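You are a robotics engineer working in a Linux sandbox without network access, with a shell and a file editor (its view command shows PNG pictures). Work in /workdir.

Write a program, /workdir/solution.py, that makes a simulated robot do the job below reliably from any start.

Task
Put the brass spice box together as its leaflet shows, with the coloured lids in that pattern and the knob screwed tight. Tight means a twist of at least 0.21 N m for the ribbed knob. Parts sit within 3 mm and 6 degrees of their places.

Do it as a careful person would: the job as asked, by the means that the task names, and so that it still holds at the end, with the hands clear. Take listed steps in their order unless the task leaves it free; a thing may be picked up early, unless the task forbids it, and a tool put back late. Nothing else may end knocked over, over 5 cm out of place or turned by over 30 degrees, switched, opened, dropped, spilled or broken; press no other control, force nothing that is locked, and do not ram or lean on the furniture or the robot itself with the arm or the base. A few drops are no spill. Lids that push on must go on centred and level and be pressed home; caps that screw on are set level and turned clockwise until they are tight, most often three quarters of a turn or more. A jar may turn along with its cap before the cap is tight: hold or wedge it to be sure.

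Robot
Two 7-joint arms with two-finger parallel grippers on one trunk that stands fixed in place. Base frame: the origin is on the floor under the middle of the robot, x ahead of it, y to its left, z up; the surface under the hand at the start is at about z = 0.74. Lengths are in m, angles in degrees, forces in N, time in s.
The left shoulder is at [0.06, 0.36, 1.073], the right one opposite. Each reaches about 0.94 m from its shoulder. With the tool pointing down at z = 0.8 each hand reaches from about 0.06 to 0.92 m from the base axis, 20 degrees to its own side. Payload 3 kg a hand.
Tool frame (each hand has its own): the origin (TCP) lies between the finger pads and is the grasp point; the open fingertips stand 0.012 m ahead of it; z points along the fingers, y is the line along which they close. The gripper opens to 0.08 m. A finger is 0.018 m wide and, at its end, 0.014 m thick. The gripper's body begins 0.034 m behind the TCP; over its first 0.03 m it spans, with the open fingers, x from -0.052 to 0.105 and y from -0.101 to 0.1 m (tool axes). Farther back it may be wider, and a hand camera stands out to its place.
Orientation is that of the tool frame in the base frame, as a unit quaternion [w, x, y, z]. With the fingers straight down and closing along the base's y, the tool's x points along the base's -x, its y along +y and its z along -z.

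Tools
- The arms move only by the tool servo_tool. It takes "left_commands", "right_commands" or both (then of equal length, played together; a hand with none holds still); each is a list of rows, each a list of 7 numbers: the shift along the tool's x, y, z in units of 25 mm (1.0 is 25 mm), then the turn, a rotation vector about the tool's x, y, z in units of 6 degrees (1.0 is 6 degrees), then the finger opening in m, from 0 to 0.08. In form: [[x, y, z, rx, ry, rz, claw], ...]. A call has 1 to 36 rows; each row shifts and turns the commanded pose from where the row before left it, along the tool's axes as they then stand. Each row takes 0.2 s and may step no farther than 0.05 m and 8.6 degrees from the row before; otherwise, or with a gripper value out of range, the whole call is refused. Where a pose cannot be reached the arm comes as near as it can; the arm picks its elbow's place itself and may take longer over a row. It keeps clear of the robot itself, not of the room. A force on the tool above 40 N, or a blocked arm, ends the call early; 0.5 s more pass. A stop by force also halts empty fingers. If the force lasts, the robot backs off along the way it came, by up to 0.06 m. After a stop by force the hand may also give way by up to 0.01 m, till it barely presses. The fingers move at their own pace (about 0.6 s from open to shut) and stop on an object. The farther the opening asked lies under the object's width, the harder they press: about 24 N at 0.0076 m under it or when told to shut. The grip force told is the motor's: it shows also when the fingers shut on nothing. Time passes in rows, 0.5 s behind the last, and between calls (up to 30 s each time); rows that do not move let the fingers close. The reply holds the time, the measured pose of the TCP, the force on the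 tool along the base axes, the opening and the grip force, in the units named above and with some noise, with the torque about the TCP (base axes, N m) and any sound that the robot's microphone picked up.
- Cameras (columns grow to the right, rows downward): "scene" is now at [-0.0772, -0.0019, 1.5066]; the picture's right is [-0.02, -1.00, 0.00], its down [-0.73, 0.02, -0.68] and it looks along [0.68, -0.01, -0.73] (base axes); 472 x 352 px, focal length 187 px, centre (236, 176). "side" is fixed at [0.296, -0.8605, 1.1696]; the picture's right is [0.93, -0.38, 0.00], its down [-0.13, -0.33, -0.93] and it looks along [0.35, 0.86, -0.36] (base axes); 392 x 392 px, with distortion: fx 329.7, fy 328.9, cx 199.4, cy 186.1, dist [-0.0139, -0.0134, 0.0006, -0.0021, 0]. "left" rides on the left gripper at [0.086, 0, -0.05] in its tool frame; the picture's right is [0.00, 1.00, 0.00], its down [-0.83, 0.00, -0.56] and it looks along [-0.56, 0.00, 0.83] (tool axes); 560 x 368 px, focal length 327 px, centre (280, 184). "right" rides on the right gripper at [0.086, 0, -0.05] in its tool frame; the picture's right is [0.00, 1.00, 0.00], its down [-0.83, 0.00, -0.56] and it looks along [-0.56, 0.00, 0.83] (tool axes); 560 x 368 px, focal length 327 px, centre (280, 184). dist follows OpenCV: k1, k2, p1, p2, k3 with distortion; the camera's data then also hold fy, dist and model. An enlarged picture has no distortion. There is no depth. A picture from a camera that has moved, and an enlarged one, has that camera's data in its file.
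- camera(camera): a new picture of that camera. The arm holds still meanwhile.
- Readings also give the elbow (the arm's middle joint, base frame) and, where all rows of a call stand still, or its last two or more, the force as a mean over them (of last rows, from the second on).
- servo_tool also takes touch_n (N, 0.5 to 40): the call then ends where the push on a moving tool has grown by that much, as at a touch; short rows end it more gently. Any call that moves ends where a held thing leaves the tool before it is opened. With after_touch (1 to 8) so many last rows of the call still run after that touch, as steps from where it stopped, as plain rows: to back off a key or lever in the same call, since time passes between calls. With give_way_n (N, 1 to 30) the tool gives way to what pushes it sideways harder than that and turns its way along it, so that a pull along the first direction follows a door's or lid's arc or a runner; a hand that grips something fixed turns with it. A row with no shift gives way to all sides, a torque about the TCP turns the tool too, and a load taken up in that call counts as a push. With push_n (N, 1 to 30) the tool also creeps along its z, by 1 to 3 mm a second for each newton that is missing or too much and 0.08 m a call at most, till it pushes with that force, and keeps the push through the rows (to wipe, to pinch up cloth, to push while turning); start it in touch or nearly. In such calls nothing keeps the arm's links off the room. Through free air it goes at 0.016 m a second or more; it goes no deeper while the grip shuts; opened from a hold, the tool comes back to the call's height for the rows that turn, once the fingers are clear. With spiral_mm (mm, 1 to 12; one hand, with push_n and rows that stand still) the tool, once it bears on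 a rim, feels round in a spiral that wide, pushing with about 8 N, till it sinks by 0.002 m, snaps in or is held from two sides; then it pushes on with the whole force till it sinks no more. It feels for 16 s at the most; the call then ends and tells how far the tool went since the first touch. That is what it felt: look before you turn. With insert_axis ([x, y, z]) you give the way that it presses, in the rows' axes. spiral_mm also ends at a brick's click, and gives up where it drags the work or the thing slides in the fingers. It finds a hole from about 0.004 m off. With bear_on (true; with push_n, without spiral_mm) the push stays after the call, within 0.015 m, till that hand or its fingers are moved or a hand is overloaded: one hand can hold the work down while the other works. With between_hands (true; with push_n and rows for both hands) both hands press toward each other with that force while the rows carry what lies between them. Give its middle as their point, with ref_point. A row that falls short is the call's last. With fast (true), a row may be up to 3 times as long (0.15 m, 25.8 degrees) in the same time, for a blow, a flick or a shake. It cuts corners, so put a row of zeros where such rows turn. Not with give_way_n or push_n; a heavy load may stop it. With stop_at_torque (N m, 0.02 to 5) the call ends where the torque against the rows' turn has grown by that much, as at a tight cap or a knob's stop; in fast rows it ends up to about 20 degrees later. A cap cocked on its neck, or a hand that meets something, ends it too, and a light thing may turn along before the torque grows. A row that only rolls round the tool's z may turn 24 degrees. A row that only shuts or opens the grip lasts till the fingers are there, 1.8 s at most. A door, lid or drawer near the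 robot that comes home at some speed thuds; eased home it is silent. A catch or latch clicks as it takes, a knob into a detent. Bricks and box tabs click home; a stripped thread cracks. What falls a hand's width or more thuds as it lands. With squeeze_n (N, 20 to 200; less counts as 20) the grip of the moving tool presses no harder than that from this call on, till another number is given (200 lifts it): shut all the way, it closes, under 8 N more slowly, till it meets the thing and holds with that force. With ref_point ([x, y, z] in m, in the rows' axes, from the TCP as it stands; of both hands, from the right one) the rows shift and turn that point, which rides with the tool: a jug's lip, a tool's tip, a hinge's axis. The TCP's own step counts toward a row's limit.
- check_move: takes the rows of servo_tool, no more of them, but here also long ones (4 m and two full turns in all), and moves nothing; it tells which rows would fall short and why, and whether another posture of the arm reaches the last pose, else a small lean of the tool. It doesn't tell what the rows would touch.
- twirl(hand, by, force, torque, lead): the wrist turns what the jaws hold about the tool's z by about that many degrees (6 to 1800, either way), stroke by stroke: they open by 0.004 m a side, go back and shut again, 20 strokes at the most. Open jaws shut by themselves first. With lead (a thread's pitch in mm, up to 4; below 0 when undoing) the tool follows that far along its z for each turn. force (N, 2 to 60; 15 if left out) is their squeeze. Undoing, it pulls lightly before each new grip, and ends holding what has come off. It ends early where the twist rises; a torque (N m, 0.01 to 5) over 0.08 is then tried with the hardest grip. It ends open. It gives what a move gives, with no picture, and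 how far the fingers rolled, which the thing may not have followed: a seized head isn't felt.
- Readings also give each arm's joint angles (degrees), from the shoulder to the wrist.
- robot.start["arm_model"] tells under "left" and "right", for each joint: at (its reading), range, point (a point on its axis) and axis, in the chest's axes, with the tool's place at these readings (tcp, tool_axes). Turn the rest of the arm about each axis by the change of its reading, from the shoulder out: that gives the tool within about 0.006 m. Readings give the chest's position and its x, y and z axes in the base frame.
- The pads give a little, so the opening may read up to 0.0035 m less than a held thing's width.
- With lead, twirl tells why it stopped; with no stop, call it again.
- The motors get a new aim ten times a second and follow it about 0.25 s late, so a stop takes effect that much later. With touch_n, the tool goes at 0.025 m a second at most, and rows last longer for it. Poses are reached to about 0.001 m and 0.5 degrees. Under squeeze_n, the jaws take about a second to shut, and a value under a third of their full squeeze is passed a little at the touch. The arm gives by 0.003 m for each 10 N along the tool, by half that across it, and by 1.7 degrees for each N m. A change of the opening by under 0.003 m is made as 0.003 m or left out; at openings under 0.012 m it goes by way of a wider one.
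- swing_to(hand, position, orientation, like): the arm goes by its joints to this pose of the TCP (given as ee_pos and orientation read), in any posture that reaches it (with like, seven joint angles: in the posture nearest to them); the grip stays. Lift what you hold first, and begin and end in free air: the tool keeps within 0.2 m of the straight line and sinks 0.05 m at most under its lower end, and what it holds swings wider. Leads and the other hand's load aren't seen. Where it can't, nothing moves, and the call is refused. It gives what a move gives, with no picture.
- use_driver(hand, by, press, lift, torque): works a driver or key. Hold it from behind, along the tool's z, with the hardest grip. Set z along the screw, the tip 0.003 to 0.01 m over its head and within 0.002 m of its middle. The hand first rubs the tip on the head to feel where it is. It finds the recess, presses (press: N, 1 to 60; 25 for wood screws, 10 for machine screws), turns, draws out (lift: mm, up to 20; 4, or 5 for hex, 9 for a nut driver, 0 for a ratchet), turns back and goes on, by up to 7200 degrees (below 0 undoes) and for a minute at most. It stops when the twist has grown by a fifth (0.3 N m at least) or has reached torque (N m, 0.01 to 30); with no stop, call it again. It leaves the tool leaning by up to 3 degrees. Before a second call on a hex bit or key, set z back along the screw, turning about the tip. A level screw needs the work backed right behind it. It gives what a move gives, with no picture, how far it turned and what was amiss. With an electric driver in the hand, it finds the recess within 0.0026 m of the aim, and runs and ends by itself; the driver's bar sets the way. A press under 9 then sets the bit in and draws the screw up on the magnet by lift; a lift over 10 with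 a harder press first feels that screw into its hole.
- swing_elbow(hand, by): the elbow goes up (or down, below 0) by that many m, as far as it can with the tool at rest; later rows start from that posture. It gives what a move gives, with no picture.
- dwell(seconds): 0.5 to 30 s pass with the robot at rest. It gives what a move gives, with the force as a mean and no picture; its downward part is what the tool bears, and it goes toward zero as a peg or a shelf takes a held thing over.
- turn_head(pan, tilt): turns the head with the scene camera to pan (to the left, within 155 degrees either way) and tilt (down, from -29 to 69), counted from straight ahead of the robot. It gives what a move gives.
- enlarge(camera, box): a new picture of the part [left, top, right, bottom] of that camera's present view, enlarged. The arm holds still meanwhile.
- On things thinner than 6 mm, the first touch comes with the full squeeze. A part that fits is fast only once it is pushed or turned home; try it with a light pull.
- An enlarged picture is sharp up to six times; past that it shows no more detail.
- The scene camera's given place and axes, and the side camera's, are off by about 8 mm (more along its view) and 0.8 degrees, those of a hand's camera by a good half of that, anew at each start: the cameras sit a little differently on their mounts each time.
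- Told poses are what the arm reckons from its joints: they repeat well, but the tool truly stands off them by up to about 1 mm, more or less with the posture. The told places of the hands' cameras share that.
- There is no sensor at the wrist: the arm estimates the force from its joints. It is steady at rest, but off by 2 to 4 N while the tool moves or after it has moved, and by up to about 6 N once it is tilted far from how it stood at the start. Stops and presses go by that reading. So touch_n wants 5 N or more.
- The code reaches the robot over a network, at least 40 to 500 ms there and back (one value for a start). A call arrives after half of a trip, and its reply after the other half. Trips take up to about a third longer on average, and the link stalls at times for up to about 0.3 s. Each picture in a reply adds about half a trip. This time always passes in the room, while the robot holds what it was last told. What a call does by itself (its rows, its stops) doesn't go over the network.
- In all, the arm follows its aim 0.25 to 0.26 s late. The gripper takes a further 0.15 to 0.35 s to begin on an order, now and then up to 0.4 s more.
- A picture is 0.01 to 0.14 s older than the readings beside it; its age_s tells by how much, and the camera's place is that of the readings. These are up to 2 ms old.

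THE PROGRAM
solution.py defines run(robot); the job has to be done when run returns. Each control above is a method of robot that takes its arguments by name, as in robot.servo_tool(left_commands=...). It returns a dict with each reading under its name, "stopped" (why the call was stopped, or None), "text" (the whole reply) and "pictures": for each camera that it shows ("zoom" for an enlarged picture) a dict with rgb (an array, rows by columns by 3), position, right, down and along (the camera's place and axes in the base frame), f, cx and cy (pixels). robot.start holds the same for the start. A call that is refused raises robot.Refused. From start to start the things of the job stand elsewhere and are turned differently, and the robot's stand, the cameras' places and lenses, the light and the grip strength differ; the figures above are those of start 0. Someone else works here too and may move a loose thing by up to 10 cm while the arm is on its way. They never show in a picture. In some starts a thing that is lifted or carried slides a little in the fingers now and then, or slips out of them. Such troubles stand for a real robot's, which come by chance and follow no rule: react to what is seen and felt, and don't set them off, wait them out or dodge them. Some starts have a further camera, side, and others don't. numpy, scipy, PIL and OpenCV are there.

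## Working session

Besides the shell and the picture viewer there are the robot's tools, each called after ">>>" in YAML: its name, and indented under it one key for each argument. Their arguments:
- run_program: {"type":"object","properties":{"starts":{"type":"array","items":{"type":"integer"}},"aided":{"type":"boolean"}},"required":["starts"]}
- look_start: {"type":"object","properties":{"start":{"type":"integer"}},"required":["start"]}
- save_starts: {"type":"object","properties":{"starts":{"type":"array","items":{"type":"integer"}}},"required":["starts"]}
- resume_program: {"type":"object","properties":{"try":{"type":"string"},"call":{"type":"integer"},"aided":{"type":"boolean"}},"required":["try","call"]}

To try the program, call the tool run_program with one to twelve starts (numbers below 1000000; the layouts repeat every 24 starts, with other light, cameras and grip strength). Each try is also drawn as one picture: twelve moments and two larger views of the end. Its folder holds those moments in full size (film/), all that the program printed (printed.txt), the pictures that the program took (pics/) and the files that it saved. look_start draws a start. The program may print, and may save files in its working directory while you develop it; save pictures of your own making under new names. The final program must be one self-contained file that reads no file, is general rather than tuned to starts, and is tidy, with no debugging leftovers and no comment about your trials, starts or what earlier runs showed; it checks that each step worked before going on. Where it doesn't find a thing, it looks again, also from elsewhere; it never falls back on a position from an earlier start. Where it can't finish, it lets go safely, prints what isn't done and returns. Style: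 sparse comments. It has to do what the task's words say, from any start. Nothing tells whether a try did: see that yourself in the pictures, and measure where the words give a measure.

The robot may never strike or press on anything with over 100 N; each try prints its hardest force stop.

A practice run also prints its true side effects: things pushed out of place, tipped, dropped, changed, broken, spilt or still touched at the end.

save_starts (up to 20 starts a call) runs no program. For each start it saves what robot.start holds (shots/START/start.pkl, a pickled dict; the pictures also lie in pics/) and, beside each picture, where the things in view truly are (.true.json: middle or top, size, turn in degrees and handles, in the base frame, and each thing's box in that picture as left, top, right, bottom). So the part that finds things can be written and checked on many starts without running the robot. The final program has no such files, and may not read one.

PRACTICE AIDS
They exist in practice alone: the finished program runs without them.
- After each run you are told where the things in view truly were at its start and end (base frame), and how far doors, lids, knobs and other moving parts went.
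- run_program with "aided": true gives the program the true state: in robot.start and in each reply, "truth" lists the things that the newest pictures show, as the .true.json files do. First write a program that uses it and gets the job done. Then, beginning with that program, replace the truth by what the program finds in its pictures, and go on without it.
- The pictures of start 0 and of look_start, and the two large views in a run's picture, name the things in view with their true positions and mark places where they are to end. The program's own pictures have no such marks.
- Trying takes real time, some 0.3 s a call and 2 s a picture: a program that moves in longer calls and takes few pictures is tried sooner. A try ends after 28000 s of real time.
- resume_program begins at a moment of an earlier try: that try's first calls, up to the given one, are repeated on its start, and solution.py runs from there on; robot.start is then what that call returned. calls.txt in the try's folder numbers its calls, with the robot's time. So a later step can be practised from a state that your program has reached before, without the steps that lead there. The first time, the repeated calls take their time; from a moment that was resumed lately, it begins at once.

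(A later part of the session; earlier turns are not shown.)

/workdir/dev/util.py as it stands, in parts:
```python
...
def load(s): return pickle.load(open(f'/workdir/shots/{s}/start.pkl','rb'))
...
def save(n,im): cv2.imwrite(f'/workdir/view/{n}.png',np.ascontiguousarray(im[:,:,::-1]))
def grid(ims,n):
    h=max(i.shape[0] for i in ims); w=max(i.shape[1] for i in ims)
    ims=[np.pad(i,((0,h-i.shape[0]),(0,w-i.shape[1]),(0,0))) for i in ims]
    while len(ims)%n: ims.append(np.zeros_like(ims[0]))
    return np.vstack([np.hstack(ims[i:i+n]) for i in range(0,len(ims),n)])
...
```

```bash
cd /workdir/runs && sed -n 1,22p 008_start0/log.txt | cut -c1-220; echo; grep -A22 -- '--- lid 0' 008_start0/log.txt | cut -c1-200; grep -A25 -- '--- cover' 008_start0/log.txt | cut -c1-200
```

```text
move left [0.4, 0.45, 1.05, 0.0, 0.0, 0.0] err [-0.6  0.3 -0.8] [-0.11  0.11 -0.23] F [-0.5, -2.9, -1.3] -0.24 op 0.0802 0.1 None t 2.2 [1.0, -35.4, -15.4, 154.6, -9.9, 60.1, -6.7]
--- cup 0
move right [0.376, -0.217, 0.84, 100.0, 0.0, 0.0] err [-0.5 -0.8  0.6] [ 0.07 -0.07 -0.09] F [-0.4, 1.4, 2.2] -0.04 op 0.06 0.0 None t 5.7 [22.9, -2.3, 1.4, 165.7, -0.1, 16.7, -75.7]
{'name': 'spice cup', 'centre': [0.376, -0.217, 0.757], 'size': [0.042, 0.042, 0.034], 'yaw': 130.0, 'tilt': 0, 'foot_top_z': [0.74, 0.774]}
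move right [0.376, -0.217, 0.82, 100.0, 0.0, 0.0] err [-0.5 -0.7  0.9] [-0.02 -0.07 -0.09] F [-0.7, 0.1, 3.5] -0.18 op 0.06 0.1 None t 6.9 [22.7, 2.4, 1.4, 165.2, -0.8, 12.5, -75.1]
move right [0.376, -0.217, 0.772, 100.0, 0.0, 0.0] err [-0.7 -0.8  0.1] [ 0.07 -0.06 -0.25] F [-1.0, 0.6, 3.5] -0.1 op 0.06 0.1 None t 8.3 [23.5, 14.2, 0.1, 163.0, -3.0, 2.9, -73.5]
move right [0.376, -0.217, 0.772, 100.0, 0.0, 0.0] err [-0.7 -0.9  0.2] [-0.02 -0.06 -0.25] F [-1.0, 0.4, 3.5] -0.11 op 0.041 23.4 None t 9.6 [23.6, 14.2, 0.0, 163.0, -3.0, 2.9, -73.4]
move right [0.376, -0.217, 0.822, 100.0, 0.0, 0.0] err [-0.9 -1.1 -0.2] [-0.02 -0.15 -0.18] F [-1.7, 2.0, -0.6] -0.03 op 0.041 23.5 None t 10.9 [21.5, 2.0, 2.6, 165.4, -0.8, 12.9, -75.1]
{'name': 'spice cup', 'centre': [0.375, -0.218, 0.807], 'size': [0.042, 0.042, 0.034], 'yaw': 130.0, 'tilt': 0, 'foot_top_z': [0.79, 0.824]}
move right [0.4642, 0.0206, 0.822, 134.0, 0.0, 0.0] err [-1.2 -0.5  0.3] [-0.01  0.17 -0.19] F [-2.1, 0.9, 1.9] 0.01 op 0.041 23.8 None t 13.4 [32.7, 25.3, 10.1, 126.0, -9.2, 29.4, -84.2]
{'name': 'spice cup', 'centre': [0.463, 0.02, 0.807], 'size': [0.042, 0.042, 0.034], 'yaw': 164.0, 'tilt': 0, 'foot_top_z': [0.79, 0.824]} {'name': 'round spice tin', 'centre': [0.485, -0.001, 0.755], 'size': [0.194, 0.1
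move right [0.485, -0.001, 0.817, 134.0, 0.0, 0.0] err [-0.5 -0.7  0.3] [-0.16 -0.04 -0.11] F [-1.8, -1.0, 1.1] 0.01 op 0.041 24.5 None t 14.6 [29.8, 26.1, 9.7, 125.5, -9.0, 29.0, -87.5]
move right [0.485, -0.001, 0.788, 134.0, 0.0, 0.0] err [-1.1 -0.4  0. ] [-0.05 -0.04 -0.11] F [-1.4, -0.5, 1.5] 0.04 op 0.041 23.8 None t 15.9 [30.4, 30.1, 8.9, 124.7, -10.3, 25.9, -86.5]
move right [0.485, -0.001, 0.772, 134.0, 0.0, 0.0] err [0.  0.  4.4] [-0.16  0.   -0.  ] F [-0.4, 1.2, 2.0] 0.03 op 0.041 24.4 stopped in row 6 (right hand): the force on the tool changed by as much as was asked; the com
   !! ["right joints allow a turn about the tool's z of: [250.0, -150.0]", "stopped in row 6 (right hand): the force on the tool changed by as much as was asked; the commanded pose now lies on the row's line, as far alon
clock: 18.1
move right [0.485, -0.001, 0.7764, 133.8436, 0.0, -0.0] err [-1.  -1.  -0.1] [0. 0. 0.] F [-1.2, 1.2, 1.6] 0.02 op 0.0483 0.0 None t 19.7 [30.6, 31.7, 8.5, 124.4, -10.9, 24.6, -86.1]
move right [0.485, -0.001, 0.84, 134.0, 0.0, 0.0] err [-0.2 -1.3  0.3] [-0.16  0.   -0.  ] F [-0.6, 0.9, 0.5] -0.14 op 0.0483 0.1 None t 21.2 [28.3, 23.1, 11.3, 126.0, -8.5, 31.6, -87.8]
move right [0.485, -0.001, 0.84, 134.0, 0.0, 0.0] err [-0.2 -1.   0.3] [ 0.35  0.   -0.  ] F [-0.8, 1.6, 0.4] -0.14 op 0.0802 0.0 None t 22.5 [28.3, 23.1, 11.4, 126.0, -8.6, 31.6, -88.2]
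{'name': 'spice cup', 'centre': [0.485, -0.001, 0.761], 'size': [0.042, 0.042, 0.034], 'yaw': 164.0, 'tilt': 0, 'foot_top_z': [0.744, 0.778]} seat [ 0.485 -0.001]
--- cup 1
move right [0.546, -0.264, 0.84, 0.0, 0.0, 0.0] err [0.4 0.  0.3] [ 0.34 -0.11 -0.  ] F [-0.8, 0.3, 0.4] -0.04 op 0.06 0.0 None t 27.0 [29.8, 16.4, -17.4, 138.0, 10.8, 26.8, 3.1]

--- lid 0
move right [0.653, 0.027, 0.83, 0.0, 0.0, 0.0] err [-0.5  1.5 -1.4] [-0.11 -0.34  0.  ] F [-1.3, 1.2, 2.7] -0.09 op 0.0399 0.0 None t 156.3 [39.3, 45.8, -7.5, 87.2, 7.5, 47.7, 29.1]
{'name': 'white cup lid', 'centre': [0.653, 0.027, 0.75], 'size': [0.042, 0.042, 0.02], 'yaw': 79.0, 'tilt': 0, 'foot_top_z': [0.74, 0.76]}
move right [0.653, 0.027, 0.8, 0.0, 0.0, 0.0] err [-0.3  1.4 -1.5] [ 0.   -0.34  0.  ] F [-0.6, 0.7, 1.1] 0.01 op 0.0399 0.1 None t 157.6 [39.0, 49.0, -7.0, 86.3, 7.7, 45.4, 28.9]
move right [0.653, 0.027, 0.764, 0.0, 0.0, 0.0] err [-0.7  1.5 -1.3] [ 0.   -0.23  0.  ] F [-1.1, 2.4, 2.1] -0.03 op 0.0399 0.0 None t 158.9 [39.8, 53.2, -7.9, 84.8, 9.6, 42.9, 27.9]
move right [0.653, 0.027, 0.764, 0.0, 0.0, 0.0] err [-0.7  1.6 -0.9] [ 0.   -0.23  0.11] F [-1.1, 2.4, 2.5] -0.02 op 0.0118 24.1 None t 160.4 [39.8, 53.1, -7.9, 84.8, 9.6, 42.9, 27.9]
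move right [0.653, 0.027, 0.824, 0.0, 0.0, 0.0] err [-1.2  1.2 -2.3] [ 0.   -0.34  0.  ] F [-1.0, 1.8, 1.2] -0.05 op 0.0118 23.7 None t 161.9 [40.2, 46.5, -8.6, 87.2, 8.7, 47.2, 28.4]
{'name': 'white cup lid', 'centre': [0.653, 0.028, 0.809], 'size': [0.042, 0.042, 0.02], 'yaw': 79.0, 'tilt': 0, 'foot_top_z': [0.799, 0.819]}
move right [0.515, -0.001, 0.824, 0.0, 0.0, 0.0] err [-0.8  0.7 -1.1] [ 0.   -0.23  0.  ] F [-0.3, 2.5, -0.4] -0.04 op 0.0118 23.8 None t 163.8 [46.8, 28.1, -8.2, 120.4, 7.6, 32.1, 33.1]
{'name': 'white cup lid', 'centre': [0.516, 0.0, 0.81], 'size': [0.042, 0.042, 0.02], 'yaw': 79.0, 'tilt': 0, 'foot_top_z': [0.8, 0.82]}
move right [0.485, -0.001, 0.806, 0.0, 0.0, 0.0] err [-1.1  0.7 -1. ] [ 0.   -0.23  0.  ] F [-0.2, -0.2, 1.3] -0.06 op 0.0118 23.9 None t 165.2 [48.3, 27.7, -7.5, 125.1, 7.8, 27.8, 34.8]
move right [0.485, -0.001, 0.8, 0.0, 0.0, 0.0] err [-0.9  0.9 -1. ] [ 0.   -0.23  0.  ] F [0.8, -0.8, 3.4] -0.02 op 0.0118 24.5 None t 167.3 [48.2, 28.5, -7.3, 124.9, 8.0, 27.2, 34.7]
move right [0.485, -0.001, 0.798, 0.0, 0.0, 0.0] err [-1.   0.9 -0.9] [ 0.   -0.23  0.  ] F [0.7, -0.3, 3.1] 0.0 op 0.0118 23.7 None t 168.8 [48.2, 28.8, -7.2, 124.8, 8.0, 27.0, 34.7]
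move right [0.485, -0.001, 0.796, 0.0, 0.0, 0.0] err [-1.2  1.  -0.4] [ 0.   -0.23  0.  ] F [0.7, 0.0, 2.1] 0.0 op 0.0118 23.6 None t 170.3 [48.1, 29.0, -7.2, 124.8, 8.1, 26.8, 34.6]
move right [0.485, -0.001, 0.794, 0.0, 0.0, 0.0] err [-0.9  1.1  0.9] [ 0.   -0.23  0.  ] F [-0.4, -1.5, 6.7] 0.01 op 0.0118 24.6 None t 171.8 [48.1, 29.2, -7.1, 124.7, 8.1, 26.7, 34.6]
move right [0.485, -0.001, 0.792, 0.0, 0.0, 0.0] err [-0.6  1.4  2.9] [ 0.   -0.11  0.  ] F [-2.1, -2.8, 11.3] 0.03 op 0.0118 23.7 None t 173.2 [48.1, 29.2, -7.1, 124.6, 8.1, 26.6, 34.6]
move right [0.485, -0.001, 0.792, 0.0, 0.0, 0.0] err [-0.6  1.3  3. ] [ 0.   -0.23  0.  ] F [0.9, 0.4, 2.4] 0.01 op 0.0247 0.0 None t 174.9 [48.1, 29.2, -7.1, 124.6, 8.1, 26.8, 34.7]
move right [0.485, -0.001, 0.85, 0.0, 0.0, 0.0] err [-0.6  1.  -0.9] [ 0.   -0.23  0.  ] F [-1.2, -0.4, -0.7] -0.08 op 0.0247 0.1 None t 176.2 [49.0, 21.9, -8.4, 125.8, 6.0, 32.8, 36.1]
move right [0.485, -0.001, 0.85, 0.0, 0.0, 0.0] err [-0.6  1.  -0.9] [ 0.   -0.34  0.  ] F [-1.4, -0.4, -0.4] -0.09 op 0.0802 0.1 None t 177.9 [48.9, 21.9, -8.4, 125.8, 6.1, 32.8, 36.0]
{'name': 'white cup lid', 'centre': [0.486, 0.0, 0.782], 'size': [0.042, 0.042, 0.02], 'yaw': 79.0, 'tilt': 0, 'foot_top_z': [0.772, 0.792]}
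--- lid 1
move right [0.396, -0.301, 0.83, 0.0, 0.0, 0.0] err [-0.4  0.8 -0.5] [ 0.   -0.23  0.  ] F [-0.1, 1.2, 1.1] -0.06 op 0.0399 0.0 None t 180.7 [30.1, -0.4, -20.1, 166.4, -0.5, 14.2, 10.5]
{'name': 'red cup lid', 'centre': [0.396, -0.301, 0.75], 'size': [0.042, 0.042, 0.02], 'yaw': -120.0, 'tilt': 0, 'foot_top_z': [0.74, 0.76]}
--- cover
move left [0.598, 0.251, 0.9, -20.0, 0.0, 0.0] err [-0.1 -0.6 -1. ] [ 0.08 -0.11  0.02] F [0.1, -2.6, 0.6] -0.04 op 0.0502 0.0 None t 309.9 [16.5, 14.7, -5.0, 127.4, 2.0, 38.1, -9.7]
{'name': 'glazed cover', 'centre': [0.598, 0.251, 0.773], 'size': [0.195, 0.195, 0.067], 'yaw': -89.0, 'tilt': 0, 'foot_top_z': [0.74, 0.807]}
move left [0.598, 0.251, 0.85, -20.0, 0.0, 0.0] err [ 0.2 -0.2 -0.1] [0.19 0.   0.  ] F [0.0, -0.6, -0.5] -0.03 op 0.0502 0.0 None t 311.2 [16.0, 20.7, -4.3, 127.5, 2.9, 31.9, -10.4]
move left [0.598, 0.251, 0.7925, -20.0, 0.0, 0.0] err [ 0.4 -0.8 -0.3] [0.08 0.   0.  ] F [0.7, -0.5, 0.5] -0.16 op 0.0502 0.0 None t 312.7 [15.3, 28.5, -3.4, 126.3, 3.8, 25.2, -11.0]
move left [0.598, 0.251, 0.7925, -20.0, 0.0, 0.0] err [ 0.4 -0.8 -0.2] [0.08 0.   0.  ] F [0.6, -0.3, 0.5] -0.08 op 0.0217 23.7 None t 314.5 [15.3, 28.5, -3.4, 126.3, 3.8, 25.2, -11.0]
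move left [0.598, 0.251, 0.8575, -20.0, 0.0, 0.0] err [ 0.1  0.1 -0.9] [0.08 0.   0.  ] F [-0.2, -1.5, -1.9] -0.13 op 0.0217 24.2 None t 317.0 [15.7, 19.8, -4.1, 127.7, 2.5, 32.6, -10.2]
{'name': 'glazed cover', 'centre': [0.598, 0.252, 0.838], 'size': [0.195, 0.195, 0.067], 'yaw': -89.0, 'tilt': 0, 'foot_top_z': [0.804, 0.871]}
move left [0.485, -0.001, 0.8575, -20.0, 0.0, 0.0] err [ 0.4 -0.7 -0.6] [-0.15  0.02  0.11] F [-0.3, -0.7, -3.8] -0.05 op 0.0217 24.1 None t 321.1 [37.0, 20.9, 3.3, 125.6, -2.3, 33.5, 21.8]
{'name': 'glazed cover', 'centre': [0.485, -0.001, 0.838], 'size': [0.195, 0.195, 0.067], 'yaw': -90.0, 'tilt': 0, 'foot_top_z': [0.805, 0.872]} {'name': 'round spice tin', 'centre': [0.485, 0.0, 0.75
move left [0.485, -0.001, 0.8325, -20.0, 0.0, 0.0] err [ 0.2 -0.6 -0.8] [-0.15  0.02  0.11] F [0.2, -1.4, -1.8] -0.05 op 0.0217 23.6 None t 323.8 [37.1, 24.1, 3.2, 125.4, -2.7, 30.5, 22.1]
move left [0.485, -0.001, 0.8265, -20.0, 0.0, 0.0] err [ 0.  -0.6 -0.4] [-0.15  0.02  0.11] F [-0.5, -1.3, -2.8] 0.01 op 0.0217 24.2 None t 325.3 [37.1, 24.9, 3.1, 125.3, -2.8, 29.9, 22.1]
move left [0.485, -0.001, 0.8225, -20.0, 0.0, 0.0] err [ 0.1 -0.6 -0.8] [-0.15  0.02  0.11] F [-0.9, -2.0, -2.4] 0.1 op 0.0217 24.4 None t 327.1 [38.8, 25.4, 1.5, 125.3, -1.5, 29.4, 21.2]
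move left [0.485, -0.001, 0.8185, -20.0, 0.0, 0.0] err [ 0.2 -0.6 -0.6] [-0.15  0.02  0.11] F [-0.1, -2.6, -2.8] -0.03 op 0.0217 23.3 None t 328.5 [38.8, 25.9, 1.5, 125.2, -1.5, 28.9, 21.3]
move left [0.485, -0.001, 0.8165, -20.0, 0.0, 0.0] err [ 0.3 -0.6 -0.8] [-0.15  0.02  0.11] F [0.5, -2.5, -3.0] -0.02 op 0.0217 24.1 None t 329.8 [38.8, 26.2, 1.5, 125.1, -1.5, 28.7, 21.3]
move left [0.485, -0.001, 0.8145, -20.0, 0.0, 0.0] err [ 0.2 -0.6 -0.1] [-0.15  0.    0.  ] F [-0.2, -2.1, -1.3] -0.05 op 0.0217 23.8 None t 331.1 [38.7, 26.4, 1.5, 125.1, -1.5, 28.5, 21.3]
move left [0.485, -0.001, 0.8125, -20.0, 0.0, 0.0] err [ 0.2 -0.5  1.9] [-0.15  0.    0.  ] F [-1.7, -0.8, 4.3] -0.02 op 0.0217 24.0 None t 332.4 [38.7, 26.4, 1.5, 125.1, -1.5, 28.5, 21.3]
move left [0.485, -0.001, 0.8105, -20.0, 0.0, 0.0] err [ 0.2 -0.6  3.9] [-0.15  0.13  0.09] F [-2.4, -0.2, 6.8] -0.13 op 0.0217 24.0 None t 333.7 [38.8, 26.4, 1.5, 125.1, -1.6, 28.5, 21.3]
move left [0.485, -0.001, 0.8105, -20.0, 0.0, 0.0] err [ 0.  -0.4  4. ] [-0.15  0.02  0.11] F [-0.1, -2.1, 0.2] -0.04 op 0.0498 0.1 None t 335.8 [38.7, 26.4, 1.5, 125.1, -1.6, 28.5, 21.3]
move left [0.485, -0.001, 0.9, -20.0, 0.0, 0.0] err [-0.4 -0.4 -0.9] [-0.15  0.02  0.11] F [0.4, 0.5, -1.5] -0.13 op 0.0498 0.1 None t 337.5 [38.2, 15.8, 2.2, 125.6, -1.1, 38.7, 21.0]
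{'name': 'glazed cover', 'centre': [0.485, -0.001, 0.795], 'size': [0.195, 0.195, 0.067], 'yaw': -90.0, 'tilt': 0, 'foot_top_z': [0.762, 0.829]}
```

```bash
cd /workdir/runs && grep -B3 -A2 '!!' 008_start*/log.txt | cut -c1-420 | head -80; grep -A12 -- '--- cover' 008_start3/log.txt | cut -c1-220
```

```text
008_start0/log.txt-move right [0.485, -0.001, 0.817, 134.0, 0.0, 0.0] err [-0.5 -0.7  0.3] [-0.16 -0.04 -0.11] F [-1.8, -1.0, 1.1] 0.01 op 0.041 24.5 None t 14.6 [29.8, 26.1, 9.7, 125.5, -9.0, 29.0, -87.5]
008_start0/log.txt-move right [0.485, -0.001, 0.788, 134.0, 0.0, 0.0] err [-1.1 -0.4  0. ] [-0.05 -0.04 -0.11] F [-1.4, -0.5, 1.5] 0.04 op 0.041 23.8 None t 15.9 [30.4, 30.1, 8.9, 124.7, -10.3, 25.9, -86.5]
008_start0/log.txt-move right [0.485, -0.001, 0.772, 134.0, 0.0, 0.0] err [0.  0.  4.4] [-0.16  0.   -0.  ] F [-0.4, 1.2, 2.0] 0.03 op 0.041 24.4 stopped in row 6 (right hand): the force on the tool changed by as much as was asked; the commanded pose now lies on the row's line, as far along as the tool got t 18.1 [30.7, 31.9, 8.5, 124.1, -10.9, 24.8, -86.1]
008_start0/log.txt:   !! ["right joints allow a turn about the tool's z of: [250.0, -150.0]", "stopped in row 6 (right hand): the force on the tool changed by as much as was asked; the commanded pose now lies on the row's line, as far along as the tool got"]
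008_start0/log.txt-clock: 18.1
008_start0/log.txt-move right [0.485, -0.001, 0.7764, 133.8436, 0.0, -0.0] err [-1.  -1.  -0.1] [0. 0. 0.] F [-1.2, 1.2, 1.6] 0.02 op 0.0483 0.0 None t 19.7 [30.6, 31.7, 8.5, 124.4, -10.9, 24.6, -86.1]
--
008_start0/log.txt-move right [0.5384, 0.0123, 0.817, 14.0, 0.0, 0.0] err [-1.  -1.  -0.8] [ 0.36  0.03 -0.23] F [-1.3, 0.4, 1.3] 0.04 op 0.041 23.8 None t 36.5 [46.4, 32.1, -8.5, 114.7, 7.8, 33.8, 18.5]
008_start0/log.txt-move right [0.5384, 0.0123, 0.788, 14.0, 0.0, 0.0] err [-1.1 -0.2 -0.3] [ 0.36  0.01 -0.11] F [0.3, -1.1, 0.9] -0.11 op 0.041 23.3 None t 37.8 [45.8, 35.7, -7.6, 113.8, 8.4, 31.1, 18.1]
008_start0/log.txt-move right [0.5384, 0.0123, 0.772, 14.0, 0.0, 0.0] err [-0.3 -0.3 10.8] [ 0.36  0.03 -0.23] F [1.2, -0.8, -0.2] 0.0 op 0.041 24.1 stopped in row 5 (right hand): the force on the tool changed by as much as was asked; the commanded pose now lies on the row's line, as far along as the tool got t 39.7 [45.6, 36.4, -7.5, 113.4, 8.4, 30.7, 18.0]
008_start0/log.txt:   !! ["right joints allow a turn about the tool's z of: [130.0, -270.0]", "stopped in row 5 (right hand): the force on the tool changed by as much as was asked; the commanded pose now lies on the row's line, as far along as the tool got"]
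008_start0/log.txt-clock: 39.7
008_start0/log.txt-move right [0.5381, 0.012, 0.7828, 14.3638, 0.0287, -0.2274] err [0.  0.1 0.1] [0. 0. 0.] F [1.3, -0.7, 0.4] 0.0 op 0.0479 0.0 None t 41.3 [45.6, 36.4, -7.5, 113.4, 8.4, 30.7, 18.0]
--
008_start0/log.txt-move right [0.5002, 0.0519, 0.817, 89.0, 0.0, 0.0] err [-1.3  0.2  0.6] [-0.13 -0.08  0.24] F [-2.1, 2.5, 1.7] -0.09 op 0.0414 24.5 None t 57.6 [36.3, 31.4, 6.8, 115.6, -5.8, 33.2, -41.9]
008_start0/log.txt-move right [0.5002, 0.0519, 0.788, 89.0, 0.0, 0.0] err [-1.2 -0.7  0.3] [-0.3  -0.16  0.16] F [-1.8, 2.0, 2.7] -0.08 op 0.0414 23.8 None t 58.9 [36.6, 35.1, 6.3, 114.7, -6.6, 30.5, -41.3]
008_start0/log.txt-move right [0.5002, 0.0519, 0.772, 89.0, 0.0, 0.0] err [0.1 0.  3.8] [-0.3  -0.16  0.16] F [-0.9, 1.5, 3.1] 0.01 op 0.0414 23.5 stopped in row 6 (right hand): the force on the tool changed by as much as was asked; the commanded pose now lies on the row's line, as far along as the tool got t 61.2 [36.7, 36.9, 6.1, 114.0, -6.9, 29.5, -41.2]
008_start0/log.txt:   !! ["right joints allow a turn about the tool's z of: [200.0, -200.0]", "stopped in row 6 (right hand): the force on the tool changed by as much as was asked; the commanded pose now lies on the row's line, as far along as the tool got"]
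008_start0/log.txt-clock: 61.2
008_start0/log.txt-move right [0.5003, 0.0519, 0.7758, 88.7034, -0.1602, 0.1639] err [-1.2  0.   0. ] [0. 0. 0.] F [-0.5, 1.3, 3.1] 0.01 op 0.0475 0.0 None t 62.8 [36.7, 36.8, 6.1, 114.1, -6.9, 29.4, -41.1]
--
008_start0/log.txt-move right [0.4468, 0.0386, 0.817, 149.0, 0.0, 0.0] err [-1.1 -0.9  0.1] [ 0.15 -0.06 -0.22] F [-1.7, 1.3, 2.3] -0.04 op 0.0414 24.1 None t 77.9 [25.7, 27.2, 19.0, 125.4, -17.8, 30.0, -91.0]
008_start0/log.txt-move right [0.4468, 0.0386, 0.788, 149.0, 0.0, 0.0] err [-0.9 -0.2 -0.4] [ 0.15  0.08 -0.14] F [-0.4, -0.9, 3.0] 0.1 op 0.0414 24.1 None t 79.2 [28.6, 31.0, 15.8, 124.4, -18.5, 26.8, -90.4]
008_start0/log.txt-move right [0.4468, 0.0386, 0.772, 149.0, 0.0, 0.0] err [-0.7 -0.3  3.9] [ 0.15  0.08 -0.14] F [-1.5, -0.9, 2.9] 0.05 op 0.0414 24.0 stopped in row 6 (right hand): the force on the tool changed by as much as was asked; the commanded pose now lies on the row's line, as far along as the tool got t 81.4 [29.1, 32.7, 15.1, 123.9, -19.4, 25.7, -89.8]
008_start0/log.txt:   !! ["right joints allow a turn about the tool's z of: [260.0, -140.0]", "stopped in row 6 (right hand): the force on the tool changed by as much as was asked; the commanded pose now lies on the row's line, as far along as the tool got"]
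008_start0/log.txt-clock: 81.4
008_start0/log.txt-move right [0.4461, 0.0383, 0.7759, 149.1481, 0.08, -0.1409] err [0. 0. 0.] [0. 0. 0.] F [-1.5, -1.3, 2.7] 0.03 op 0.0483 0.1 None t 82.7 [29.1, 32.7, 15.1, 123.9, -19.4, 25.7, -89.8]
--
008_start0/log.txt-move right [0.4316, -0.0143, 0.817, 29.0, 0.0, 0.0] err [-0.6 -0.5 -0.2] [ 0.07 -0.03  0.11] F [-1.2, -1.0, 1.2] -0.09 op 0.0414 23.5 None t 99.6 [46.9, 20.3, -3.6, 135.7, 3.4, 24.0, 11.3]
008_start0/log.txt-move right [0.4316, -0.0143, 0.788, 29.0, 0.0, 0.0] err [ 0.3 -0.6  0. ] [ 0.07 -0.03  0.11] F [-2.0, -1.5, 0.6] -0.04 op 0.0414 24.1 None t 100.9 [46.3, 24.8, -3.0, 134.7, 3.9, 20.6, 10.9]
008_start0/log.txt-move right [0.4316, -0.0143, 0.772, 29.0, 0.0, 0.0] err [ 0.5 -0.1  2.1] [ 0.07 -0.03  0.11] F [-1.1, -2.0, 1.6] -0.08 op 0.0414 23.7 stopped in row 6 (right hand): the force on the tool changed by as much as was asked; the commanded pose now lies on the row's line, as far along as the tool got t 103.2 [46.1, 27.0, -2.6, 134.0, 4.0, 19.0, 10.8]
008_start0/log.txt:   !! ["right joints allow a turn about the tool's z of: [150.0, -270.0]", "stopped in row 6 (right hand): the force on the tool changed by as much as was asked; the commanded pose now lies on the row's line, as far along as the tool got"]
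008_start0/log.txt-clock: 103.2
008_start0/log.txt-move right [0.4321, -0.0144, 0.7741, 29.073, -0.0288, 0.1109] err [ 0.   0.  -0.1] [0. 0. 0.] F [-1.3, -2.0, 2.0] -0.08 op 0.0475 0.1 None t 104.5 [46.1, 27.0, -2.6, 134.0, 4.0, 19.0, 10.8]
--
008_start0/log.txt-move right [0.4698, -0.0539, 0.817, 89.0, 0.0, 0.0] err [-0.2  0.2  0.3] [-0.13  0.08  0.08] F [-2.5, 0.5, 1.0] -0.15 op 0.0414 23.7 None t 121.4 [29.4, 20.8, 6.7, 134.8, -5.8, 24.5, -47.9]
008_start0/log.txt-move right [0.4698, -0.0539, 0.788, 89.0, 0.0, 0.0] err [-0.4 -0.1 -0.4] [-0.13  0.08  0.08] F [-3.0, -0.7, 2.4] -0.04 op 0.0414 24.0 None t 122.7 [30.0, 25.3, 5.8, 133.9, -7.1, 20.9, -47.0]
008_start0/log.txt-move right [0.4698, -0.0539, 0.772, 89.0, 0.0, 0.0] err [-0.  -1.  10.3] [-0.21  0.24  0.08] F [-0.5, 0.3, 1.5] -0.09 op 0.041 23.8 stopped in row 5 (right hand): the force on the tool changed by as much as was asked; the commanded pose now lies on the row's line, as far along as the tool got t 124.6 [30.0, 26.1, 5.7, 133.8, -7.4, 20.2, -46.9]
008_start0/log.txt:   !! ["right joints allow a turn about the tool's z of: [210.0, -200.0]", "stopped in row 5 (right hand): the force on the tool changed by as much as was asked; the commanded pose now lies on the row's line, as far along as the tool got"]
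008_start0/log.txt-clock: 124.6
008_start0/log.txt-move right [0.4698, -0.0549, 0.7823, 88.7853, 0.2438, 0.0784] err [-1.1  1.1  0.1] [ 0.08 -0.08  0.08] F [-2.0, 1.0, 0.5] -0.13 op 0.0483 0.0 None t 126.1 [30.1, 26.1, 5.7, 133.8, -7.4, 20.2, -46.7]
--
008_start1/log.txt-move right [0.465, -0.033, 0.817, 123.0, 0.0, 0.0] err [0.  0.6 0.8] [ 0.03 -0.05 -0.1 ] F [-1.3, 0.3, 0.8] 0.16 op 0.0411 39.0 None t 17.8 [31.6, 21.9, 6.7, 132.7, -5.9, 25.7, -79.8]
008_start1/log.txt-move right [0.465, -0.033, 0.788, 123.0, 0.0, 0.0] err [-0.1 -0.7  0.7] [ 0.03 -0.05 -0.1 ] F [-0.8, 0.0, 0.7] 0.15 op 0.0411 39.3 None t 19.9 [32.0, 26.1, 6.0, 132.0, -7.2, 22.2, -79.0]
008_start1/log.txt-move right [0.465, -0.033, 0.772, 123.0, 0.0, 0.0] err [0.2 0.  4.7] [ 0.03 -0.05 -0.1 ] F [-1.1, -0.2, 0.8] 0.15 op 0.0411 39.4 stopped in row 6 (right hand): the force on the tool changed by as much as was asked; the commanded pose now lies on the row's line, as far along as the tool got t 22.4 [32.1, 28.0, 5.8, 131.5, -7.7, 20.9, -78.6]
008_start1/log.txt:   !! ["right joints allow a turn about the tool's z of: [240.0, -170.0]", "stopped in row 6 (right hand): the force on the tool changed by as much as was asked; the commanded pose now lies on the row's line, as far along as the tool got"]
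008_start1/log.txt-clock: 22.4
008_start1/log.txt-move right [0.4652, -0.033, 0.7767, 123.026, -0.0547, -0.1007] err [0.1 0.  0. ] [0. 0. 0.] F [-1.1, -0.2, 1.1] 0.16 op 0.0481 0.0 None t 24.2 [32.1, 28.0, 5.8, 131.5, -7.7, 20.9, -78.6]
--
008_start1/log.txt-move right [0.5199, -0.0301, 0.817, 3.0, 0.0, 0.0] err [ 0.4 -1.  -0. ] [ 0.09 -0.01  0.23] F [-0.4, -0.1, -0.4] 0.08 op 0.0407 39.1 None t 41.5 [45.1, 27.2, -9.1, 123.5, 8.7, 29.7, 26.4]
008_start1/log.txt-move right [0.5199, -0.0301, 0.788, 3.0, 0.0, 0.0] err [-0.4 -0.8  0.4] [ 0.09 -0.01  0.23] F [-1.0, 0.5, -0.1] 0.05 op 0.0407 38.5 None t 43.0 [44.3, 31.1, -8.0, 122.7, 9.7, 26.6, 25.7]
008_start1/log.txt-move right [0.5199, -0.0301, 0.772, 3.0, 0.0, 0.0] err [ 0.3 -0.9  3.9] [ 0.09 -0.01  0.23] F [0.1, -0.5, 2.6] 0.09 op 0.0407 38.5 stopped in row 6 (right hand): the force on the tool changed by as much as was asked; the commanded pose now lies on the row's line, as far along as the tool got t 45.5 [43.9, 32.9, -7.6, 122.1, 9.9, 25.5, 25.5]
008_start1/log.txt:   !! ["right joints allow a turn about the tool's z of: [120.0, -280.0]", "stopped in row 6 (right hand): the force on the tool changed by as much as was asked; the commanded pose now lies on the row's line, as far along as the tool got"]
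008_start1/log.txt-clock: 45.5
008_start1/log.txt-move right [0.5202, -0.031, 0.7759, 3.0932, -0.0062, 0.229] err [ 0.   0.  -0.1] [0. 0. 0.] F [-0.4, 0.0, 2.2] 0.1 op 0.0477 0.1 None t 46.9 [43.9, 32.9, -7.6, 122.1, 9.9, 25.5, 25.5]
--
008_start1/log.txt-move right [0.49, 0.016, 0.817, 78.0, 0.0, 0.0] err [-0.8  0.4  0.1] [-0.02  0.32 -0.03] F [-1.3, 0.6, -0.1] 0.05 op 0.0411 38.9 None t 64.9 [35.1, 27.6, 5.9, 122.5, -5.9, 29.9, -32.6]
008_start1/log.txt-move right [0.49, 0.016, 0.788, 78.0, 0.0, 0.0] err [-1.   0.5 -0.4] [-0.02  0.32 -0.03] F [-1.0, -0.6, -0.9] 0.17 op 0.0411 38.8 None t 66.4 [35.5, 31.6, 5.4, 121.6, -6.7, 26.9, -31.9]
008_start1/log.txt-move right [0.49, 0.016, 0.772, 78.0, 0.0, 0.0] err [ 0.1 -0.2 11.2] [-0.09  0.31 -0.2 ] F [0.5, -1.8, 2.4] 0.05 op 0.0411 38.7 stopped in row 4 (right hand): the force on the tool changed by as much as was asked; the commanded pose now lies on the row's line, as far along as the tool got t 68.4 [35.4, 32.2, 5.3, 121.4, -6.9, 26.5, -31.8]
008_start1/log.txt:   !! ["right joints allow a turn about the tool's z of: [190.0, -210.0]", "stopped in row 4 (right hand): the force on the tool changed by as much as was asked; the commanded pose now lies on the row's line, as far along as the tool got"]
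008_start1/log.txt-clock: 68.4
008_start1/log.txt-move right [0.4901, 0.0158, 0.7832, 77.9099, 0.3051, -0.1952] err [-0.3  0.5 -1. ] [0. 0. 0.] F [-1.4, 0.2, 1.4] 0.14 op 0.0477 0.0 None t 70.1 [35.5, 32.3, 5.3, 121.4, -6.9, 26.4, -31.7]
--
008_start1/log.txt-move right [0.435, 0.0131, 0.817, 138.0, 0.0, 0.0] err [-0.4  0.7 -0.6] [ 0.06 -0.3  -0.13] F [-2.0, 0.5, -0.4] 0.07 op 0.0414 38.6 None t 91.1 [24.2, 24.4, 19.1, 130.5, -16.7, 27.6, -81.5]
008_start1/log.txt-move right [0.435, 0.0131, 0.788, 138.0, 0.0, 0.0] err [-1.   0.6 -0.4] [ 0.06 -0.3  -0.13] F [-1.1, -0.6, -1.6] 0.06 op 0.0414 39.2 None t 92.5 [25.9, 28.5, 16.9, 129.6, -19.4, 24.5, -79.5]
008_start1/log.txt-move right [0.435, 0.0131, 0.772, 138.0, 0.0, 0.0] err [-0.3  0.6  2.8] [ 0.06 -0.25 -0.02] F [-0.5, -0.3, -2.2] 0.1 op 0.0414 38.7 stopped in row 6 (right hand): the force on the tool changed by as much as was asked; the commanded pose now lies on the row's line, as far along as the tool got t 95.2 [26.6, 30.4, 15.9, 129.0, -20.5, 23.2, -78.7]
008_start1/log.txt:   !! ["right joints allow a turn about the tool's z of: [250.0, -160.0]", "stopped in row 6 (right hand): the force on the tool changed by as much as was asked; the commanded pose now lies on the row's line, as far along as the tool got"]
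008_start1/log.txt-clock: 95.2
008_start1/log.txt-move right [0.4347, 0.0137, 0.7748, 138.0566, -0.2549, -0.025] err [0. 0. 0.] [0. 0. 0.] F [-1.1, -0.3, -2.0] 0.11 op 0.0485 0.1 None t 96.6 [26.6, 30.4, 15.9, 129.0, -20.5, 23.2, -78.7]
--
008_start1/log.txt-move right [0.4101, -0.0359, 0.817, 18.0, 0.0, 0.0] err [-0.4  0.3 -0.4] [ 0.06 -0.02  0.11] F [-0.1, 1.5, -0.9] 0.1 op 0.0407 38.8 None t 115.9 [44.0, 17.1, -1.0, 141.5, 1.0, 21.4, 24.1]
008_start1/log.txt-move right [0.4101, -0.0359, 0.788, 18.0, 0.0, 0.0] err [-0.1 -0.  -0.1] [ 0.06 -0.13  0.1 ] F [0.0, -0.6, 0.2] 0.14 op 0.0407 38.7 None t 117.4 [43.7, 21.8, -0.7, 140.6, 1.1, 17.7, 23.8]
008_start1/log.txt-move right [0.4101, -0.0359, 0.772, 18.0, 0.0, 0.0] err [-0.7  0.2  3.8] [ 0.06 -0.13  0.1 ] F [-1.0, 1.0, 1.0] 0.24 op 0.0407 39.1 stopped in row 6 (right hand): the force on the tool changed by as much as was asked; the commanded pose now lies on the row's line, as far along as the tool got t 119.9 [43.6, 23.8, -0.6, 140.1, 1.2, 16.2, 23.8]
008_start1/log.txt:   !! ["right joints allow a turn about the tool's z of: [140.0, -280.0]", "stopped in row 6 (right hand): the force on the tool changed by as much as was asked; the commanded pose now lies on the row's line, as far along as the tool got"]
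008_start1/log.txt-clock: 119.9
008_start1/log.txt-move right [0.4094, -0.0357, 0.7758, 18.0584, -0.1311, 0.0952] err [0. 0. 0.] [0. 0. 0.] F [-0.6, 1.3, 1.1] 0.23 op 0.0477 0.0 None t 121.3 [43.6, 23.8, -0.6, 140.1, 1.2, 16.1, 23.8]
--
008_start1/log.txt-move right [0.44, -0.082, 0.817, 78.0, 0.0, 0.0] err [0.3 0.4 1. ] [-0.09  0.09  0.07] F [-2.3, 0.6, 0.2] 0.03 op 0.0411 39.2 None t 140.4 [25.7, 16.5, 9.3, 142.6, -7.4, 21.1, -36.3]
008_start1/log.txt-move right [0.44, -0.082, 0.788, 78.0, 0.0, 0.0] err [ 0.5 -0.2 -0.1] [-0.18  0.16 -0.02] F [-0.8, 0.5, 0.9] 0.23 op 0.0411 38.9 None t 141.8 [26.9, 21.5, 7.6, 141.6, -9.6, 17.2, -34.7]
008_start1/log.txt-move right [0.44, -0.082, 0.772, 78.0, 0.0, 0.0] err [-0.3 -0.8 11.5] [-0.18  0.16 -0.02] F [0.0, -0.3, -0.6] 0.15 op 0.0411 39.2 stopped in row 4 (right hand): the force on the tool changed by as much as was asked; the commanded pose now lies on the row's line, as far along as the tool got t 143.8 [27.0, 22.1, 7.4, 141.6, -9.9, 16.6, -34.5]
--- cover
move left [0.577, 0.291, 0.9, -20.0, 0.0, 0.0] err [-0.8 -0.7 -0.9] [-0.28 -0.09  0.13] F [0.4, -1.0, 0.5] 0.01 op 0.0502 0.1 None t 278.4 [7.7, 10.8, 0.0, 133.1, -0.2, 36.1, -12.5]
{'name': 'glazed cover', 'centre': [0.577, 0.291, 0.773], 'size': [0.195, 0.195, 0.067], 'yaw': -85.0, 'tilt': 0, 'foot_top_z': [0.74, 0.807]}
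move left [0.577, 0.291, 0.85, -20.0, 0.0, 0.0] err [-0.7 -0.6 -0.1] [-0.28 -0.11  0.02] F [-1.1, 0.3, 2.1] -0.02 op 0.0502 0.1 None t 279.6 [7.6, 17.2, 0.1, 133.2, -0.2, 29.6, -12.4]
move left [0.577, 0.291, 0.7925, -20.0, 0.0, 0.0] err [-0.4 -0.5 -1.1] [-0.28 -0.11  0.02] F [-0.7, -0.1, 3.2] -0.05 op 0.0502 0.1 None t 281.2 [7.5, 25.6, 0.2, 132.0, -0.3, 22.4, -12.4]
move left [0.577, 0.291, 0.7925, -20.0, 0.0, 0.0] err [-0.6 -0.4 -1. ] [-0.28 -0.11  0.02] F [-1.0, -0.3, 3.3] -0.01 op 0.0215 40.3 None t 282.9 [7.5, 25.6, 0.2, 132.0, -0.3, 22.4, -12.4]
move left [0.577, 0.291, 0.8575, -20.0, 0.0, 0.0] err [ -0.5  -0.4 -25.5] [-0.28  0.02  0.11] F [0.1, -0.7, 1.6] 0.04 op 0.0 27.9 stopped in row 5 (left hand): the held thing left the tool; the commanded pose is now the 
   !! ["left joints allow a turn about the tool's z of: [240.0, -170.0]", 'stopped in row 5 (left hand): the held thing left the tool; the commanded pose is now the measured one']
{'name': 'glazed cover', 'centre': [0.576, 0.291, 0.773], 'size': [0.195, 0.195, 0.067], 'yaw': -84.0, 'tilt': 0, 'foot_top_z': [0.74, 0.807]}
move left [0.569, 0.053, 0.8575, -20.0, 0.0, 0.0] err [-0.5  0.1 -0.6] [-0.28 -0.09  0.13] F [0.2, 0.8, 1.4] 0.1 op 0.0 28.0 None t 288.0 [26.0, 25.6, 5.1, 117.8, -3.8, 36.8, 13.4]
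{'name': 'glazed cover', 'centre': [0.576, 0.291, 0.773], 'size': [0.195, 0.195, 0.067], 'yaw': -84.0, 'tilt': 0, 'foot_top_z': [0.74, 0.807]} {'name': 'round spice tin', 'centre': [0.569, 0.053, 0.755], 'size': [0.194, 
move left [0.569, 0.053, 0.8325, -20.0, 0.0, 0.0] err [ 0.   0.3 -0.1] [-0.28  0.    0.  ] F [0.0, 0.0, 2.0] -0.03 op 0.0 27.6 None t 290.7 [26.2, 28.6, 4.8, 117.5, -4.2, 34.2, 13.6]
move left [0.569, 0.053, 0.8265, -20.0, 0.0, 0.0] err [ 0.1  0.4 -0.2] [-0.28 -0.11  0.02] F [-0.1, 0.1, 2.0] 0.0 op 0.0 27.9 None t 292.1 [26.2, 29.3, 4.8, 117.4, -4.3, 33.5, 13.7]
```

```bash
cd /workdir/runs && grep -h -A2 'held thing left' 008_start*/log.txt | grep -v '!!' | cut -c1-200; grep -c 'held thing left' 008_start*/log.txt; echo; grep -A14 -- '--- cup 0' 008_start21/log.txt | cut -c1-170; for s in 0 1 3 12 13 21; do grep -h -o 'op 0.04[01][0-9]* [0-9.]*' 008_start$s/log.txt | head -1; done
```

```text
move right [0.5169, -0.0267, 0.822, 132.0, 0.0, 0.0] err [ 147.9 -128.2    0.2] [-118.56    0.      0.  ] F [1.6, -1.1, 0.0] -0.07 op 0.0209 0.1 stopped in row 6 (right hand): the held thing left the 
{'name': 'spice cup', 'centre': [0.513, 0.0, 0.761], 'size': [0.042, 0.042, 0.034], 'yaw': 0.0, 'tilt': 0, 'foot_top_z': [0.744, 0.778]} {'name': 'round spice tin', 'centre': [0.512, 0.0, 0.755], 'siz
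move right [0.537, -0.049, 0.817, 132.0, 0.0, 0.0] err [0.9 0.3 0.6] [0.1  0.26 0.01] F [1.7, -0.7, 0.3] -0.1 op 0.0 30.0 None t 97.5 [13.7, 29.0, 18.6, 122.2, -17.5, 31.1, -87.0]
--
move left [0.577, 0.291, 0.8575, -20.0, 0.0, 0.0] err [ -0.5  -0.4 -25.5] [-0.28  0.02  0.11] F [0.1, -0.7, 1.6] 0.04 op 0.0 27.9 stopped in row 5 (left hand): the held thing left the tool; the comman
{'name': 'glazed cover', 'centre': [0.576, 0.291, 0.773], 'size': [0.195, 0.195, 0.067], 'yaw': -84.0, 'tilt': 0, 'foot_top_z': [0.74, 0.807]}
move left [0.569, 0.053, 0.8575, -20.0, 0.0, 0.0] err [-0.5  0.1 -0.6] [-0.28 -0.09  0.13] F [0.2, 0.8, 1.4] 0.1 op 0.0 28.0 None t 288.0 [26.0, 25.6, 5.1, 117.8, -3.8, 36.8, 13.4]
008_start0/log.txt:0
008_start1/log.txt:0
008_start12/log.txt:0
008_start13/log.txt:2
008_start21/log.txt:0
008_start3/log.txt:2

--- cup 0
move right [0.431, -0.257, 0.84, 60.0, 0.0, 0.0] err [-0.1 -0.2 -0.4] [-0.1   0.02 -0.26] F [0.0, 0.3, 0.3] -0.06 op 0.06 0.1 None t 5.5 [13.6, 2.7, 1.8, 158.8, -0.9, 18.
{'name': 'spice cup', 'centre': [0.356, -0.237, 0.757], 'size': [0.042, 0.042, 0.034], 'yaw': 87.0, 'tilt': 0, 'foot_top_z': [0.74, 0.774]}
move right [0.356, -0.237, 0.82, 60.0, 0.0, 0.0] err [-0.5 -0.3 -0.3] [-0.25  0.11 -0.2 ] F [0.2, 0.4, -0.6] 0.03 op 0.06 0.0 None t 7.3 [17.0, -0.3, 5.4, 169.8, -1.3, 10
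move right [0.356, -0.237, 0.772, 60.0, 0.0, 0.0] err [ 0.6  0.6 13.8] [-0.16 -0.2  -0.11] F [1.2, 1.9, 4.7] -0.22 op 0.06 0.1 stopped in row 4 (right hand): the force on
   !! ["right joints allow a turn about the tool's z of: [200.0, -220.0]", 'stops so far: 1, the hardest at 44 N', 'stopped in row 4 (right hand): the force on the tool p
move right [0.3566, -0.2364, 0.7858, 59.845, -0.1986, -0.1143] err [-0.3  0.   0.1] [ 0.    0.21 -0.14] F [2.0, 1.5, 5.8] -0.13 op 0.0 31.2 None t 10.6 [19.2, 9.1, 1.4, 1
move right [0.356, -0.237, 0.822, 60.0, 0.0, 0.0] err [-0.2  0.  -0.6] [-0.16  0.11 -0.2 ] F [0.9, 0.5, -0.9] -0.01 op 0.0 31.2 None t 12.1 [15.5, -0.7, 7.1, 169.8, -0.5,
{'name': 'spice cup', 'centre': [0.367, -0.249, 0.757], 'size': [0.042, 0.042, 0.034], 'yaw': 91.0, 'tilt': 0, 'foot_top_z': [0.74, 0.774]}
move right [0.4951, -0.0826, 0.822, 122.0, 0.0, 0.0] err [-0.5  0.1 -1.2] [0.26 0.06 0.1 ] F [2.0, -0.4, -0.6] -0.05 op 0.0 31.1 None t 15.2 [15.1, 21.6, 15.9, 133.8, -13
{'name': 'spice cup', 'centre': [0.576, -0.249, 0.757], 'size': [0.042, 0.042, 0.034], 'yaw': 168.0, 'tilt': 0, 'foot_top_z': [0.74, 0.774]} {'name': 'round spice tin', '
move right [0.511, -0.108, 0.817, 122.0, 0.0, 0.0] err [-0.6  0.3  0.2] [0.1  0.11 0.2 ] F [2.3, 2.2, -0.4] -0.2 op 0.0 30.5 None t 16.7 [12.4, 22.2, 15.3, 133.6, -13.2, 
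move right [0.511, -0.108, 0.788, 122.0, 0.0, 0.0] err [-0.2  0.1 -0.9] [0.1  0.06 0.1 ] F [1.8, -0.8, 0.9] -0.11 op 0.0 31.3 None t 18.2 [13.9, 26.7, 13.3, 132.5, -15.8,
move right [0.511, -0.108, 0.772, 122.0, 0.0, 0.0] err [-0.4  0.3 -0.9] [0.   0.06 0.1 ] F [2.4, 1.2, 0.6] 0.02 op 0.0 30.9 None t 20.7 [14.8, 29.1, 12.2, 131.8, -17.0, 2
clock: 20.7
op 0.041 23.4
op 0.0411 39.0
op 0.0413 39.9
op 0.0409 24.2
op 0.0407 39.5
op 0.0411 39.7
```

```bash
cd /workdir/dev && cat > /tmp/v.py <<'E'
import sys; sys.path.insert(0,'/workdir/dev')
from util import *
def q(s,n): return pickle.load(open(f'/workdir/runs/008_start{s}/{n}.pkl','rb'))
save('a',grid([q(0,n)['rgb'][::-1,::-1] for n in ('cup2_a','cup2_b','cup2_c','cup2_d','lid2_b','lid2_c','lid2_d','cover_b','cover_c')],3))
E
python /tmp/v.py
```

```text
(no output)
```

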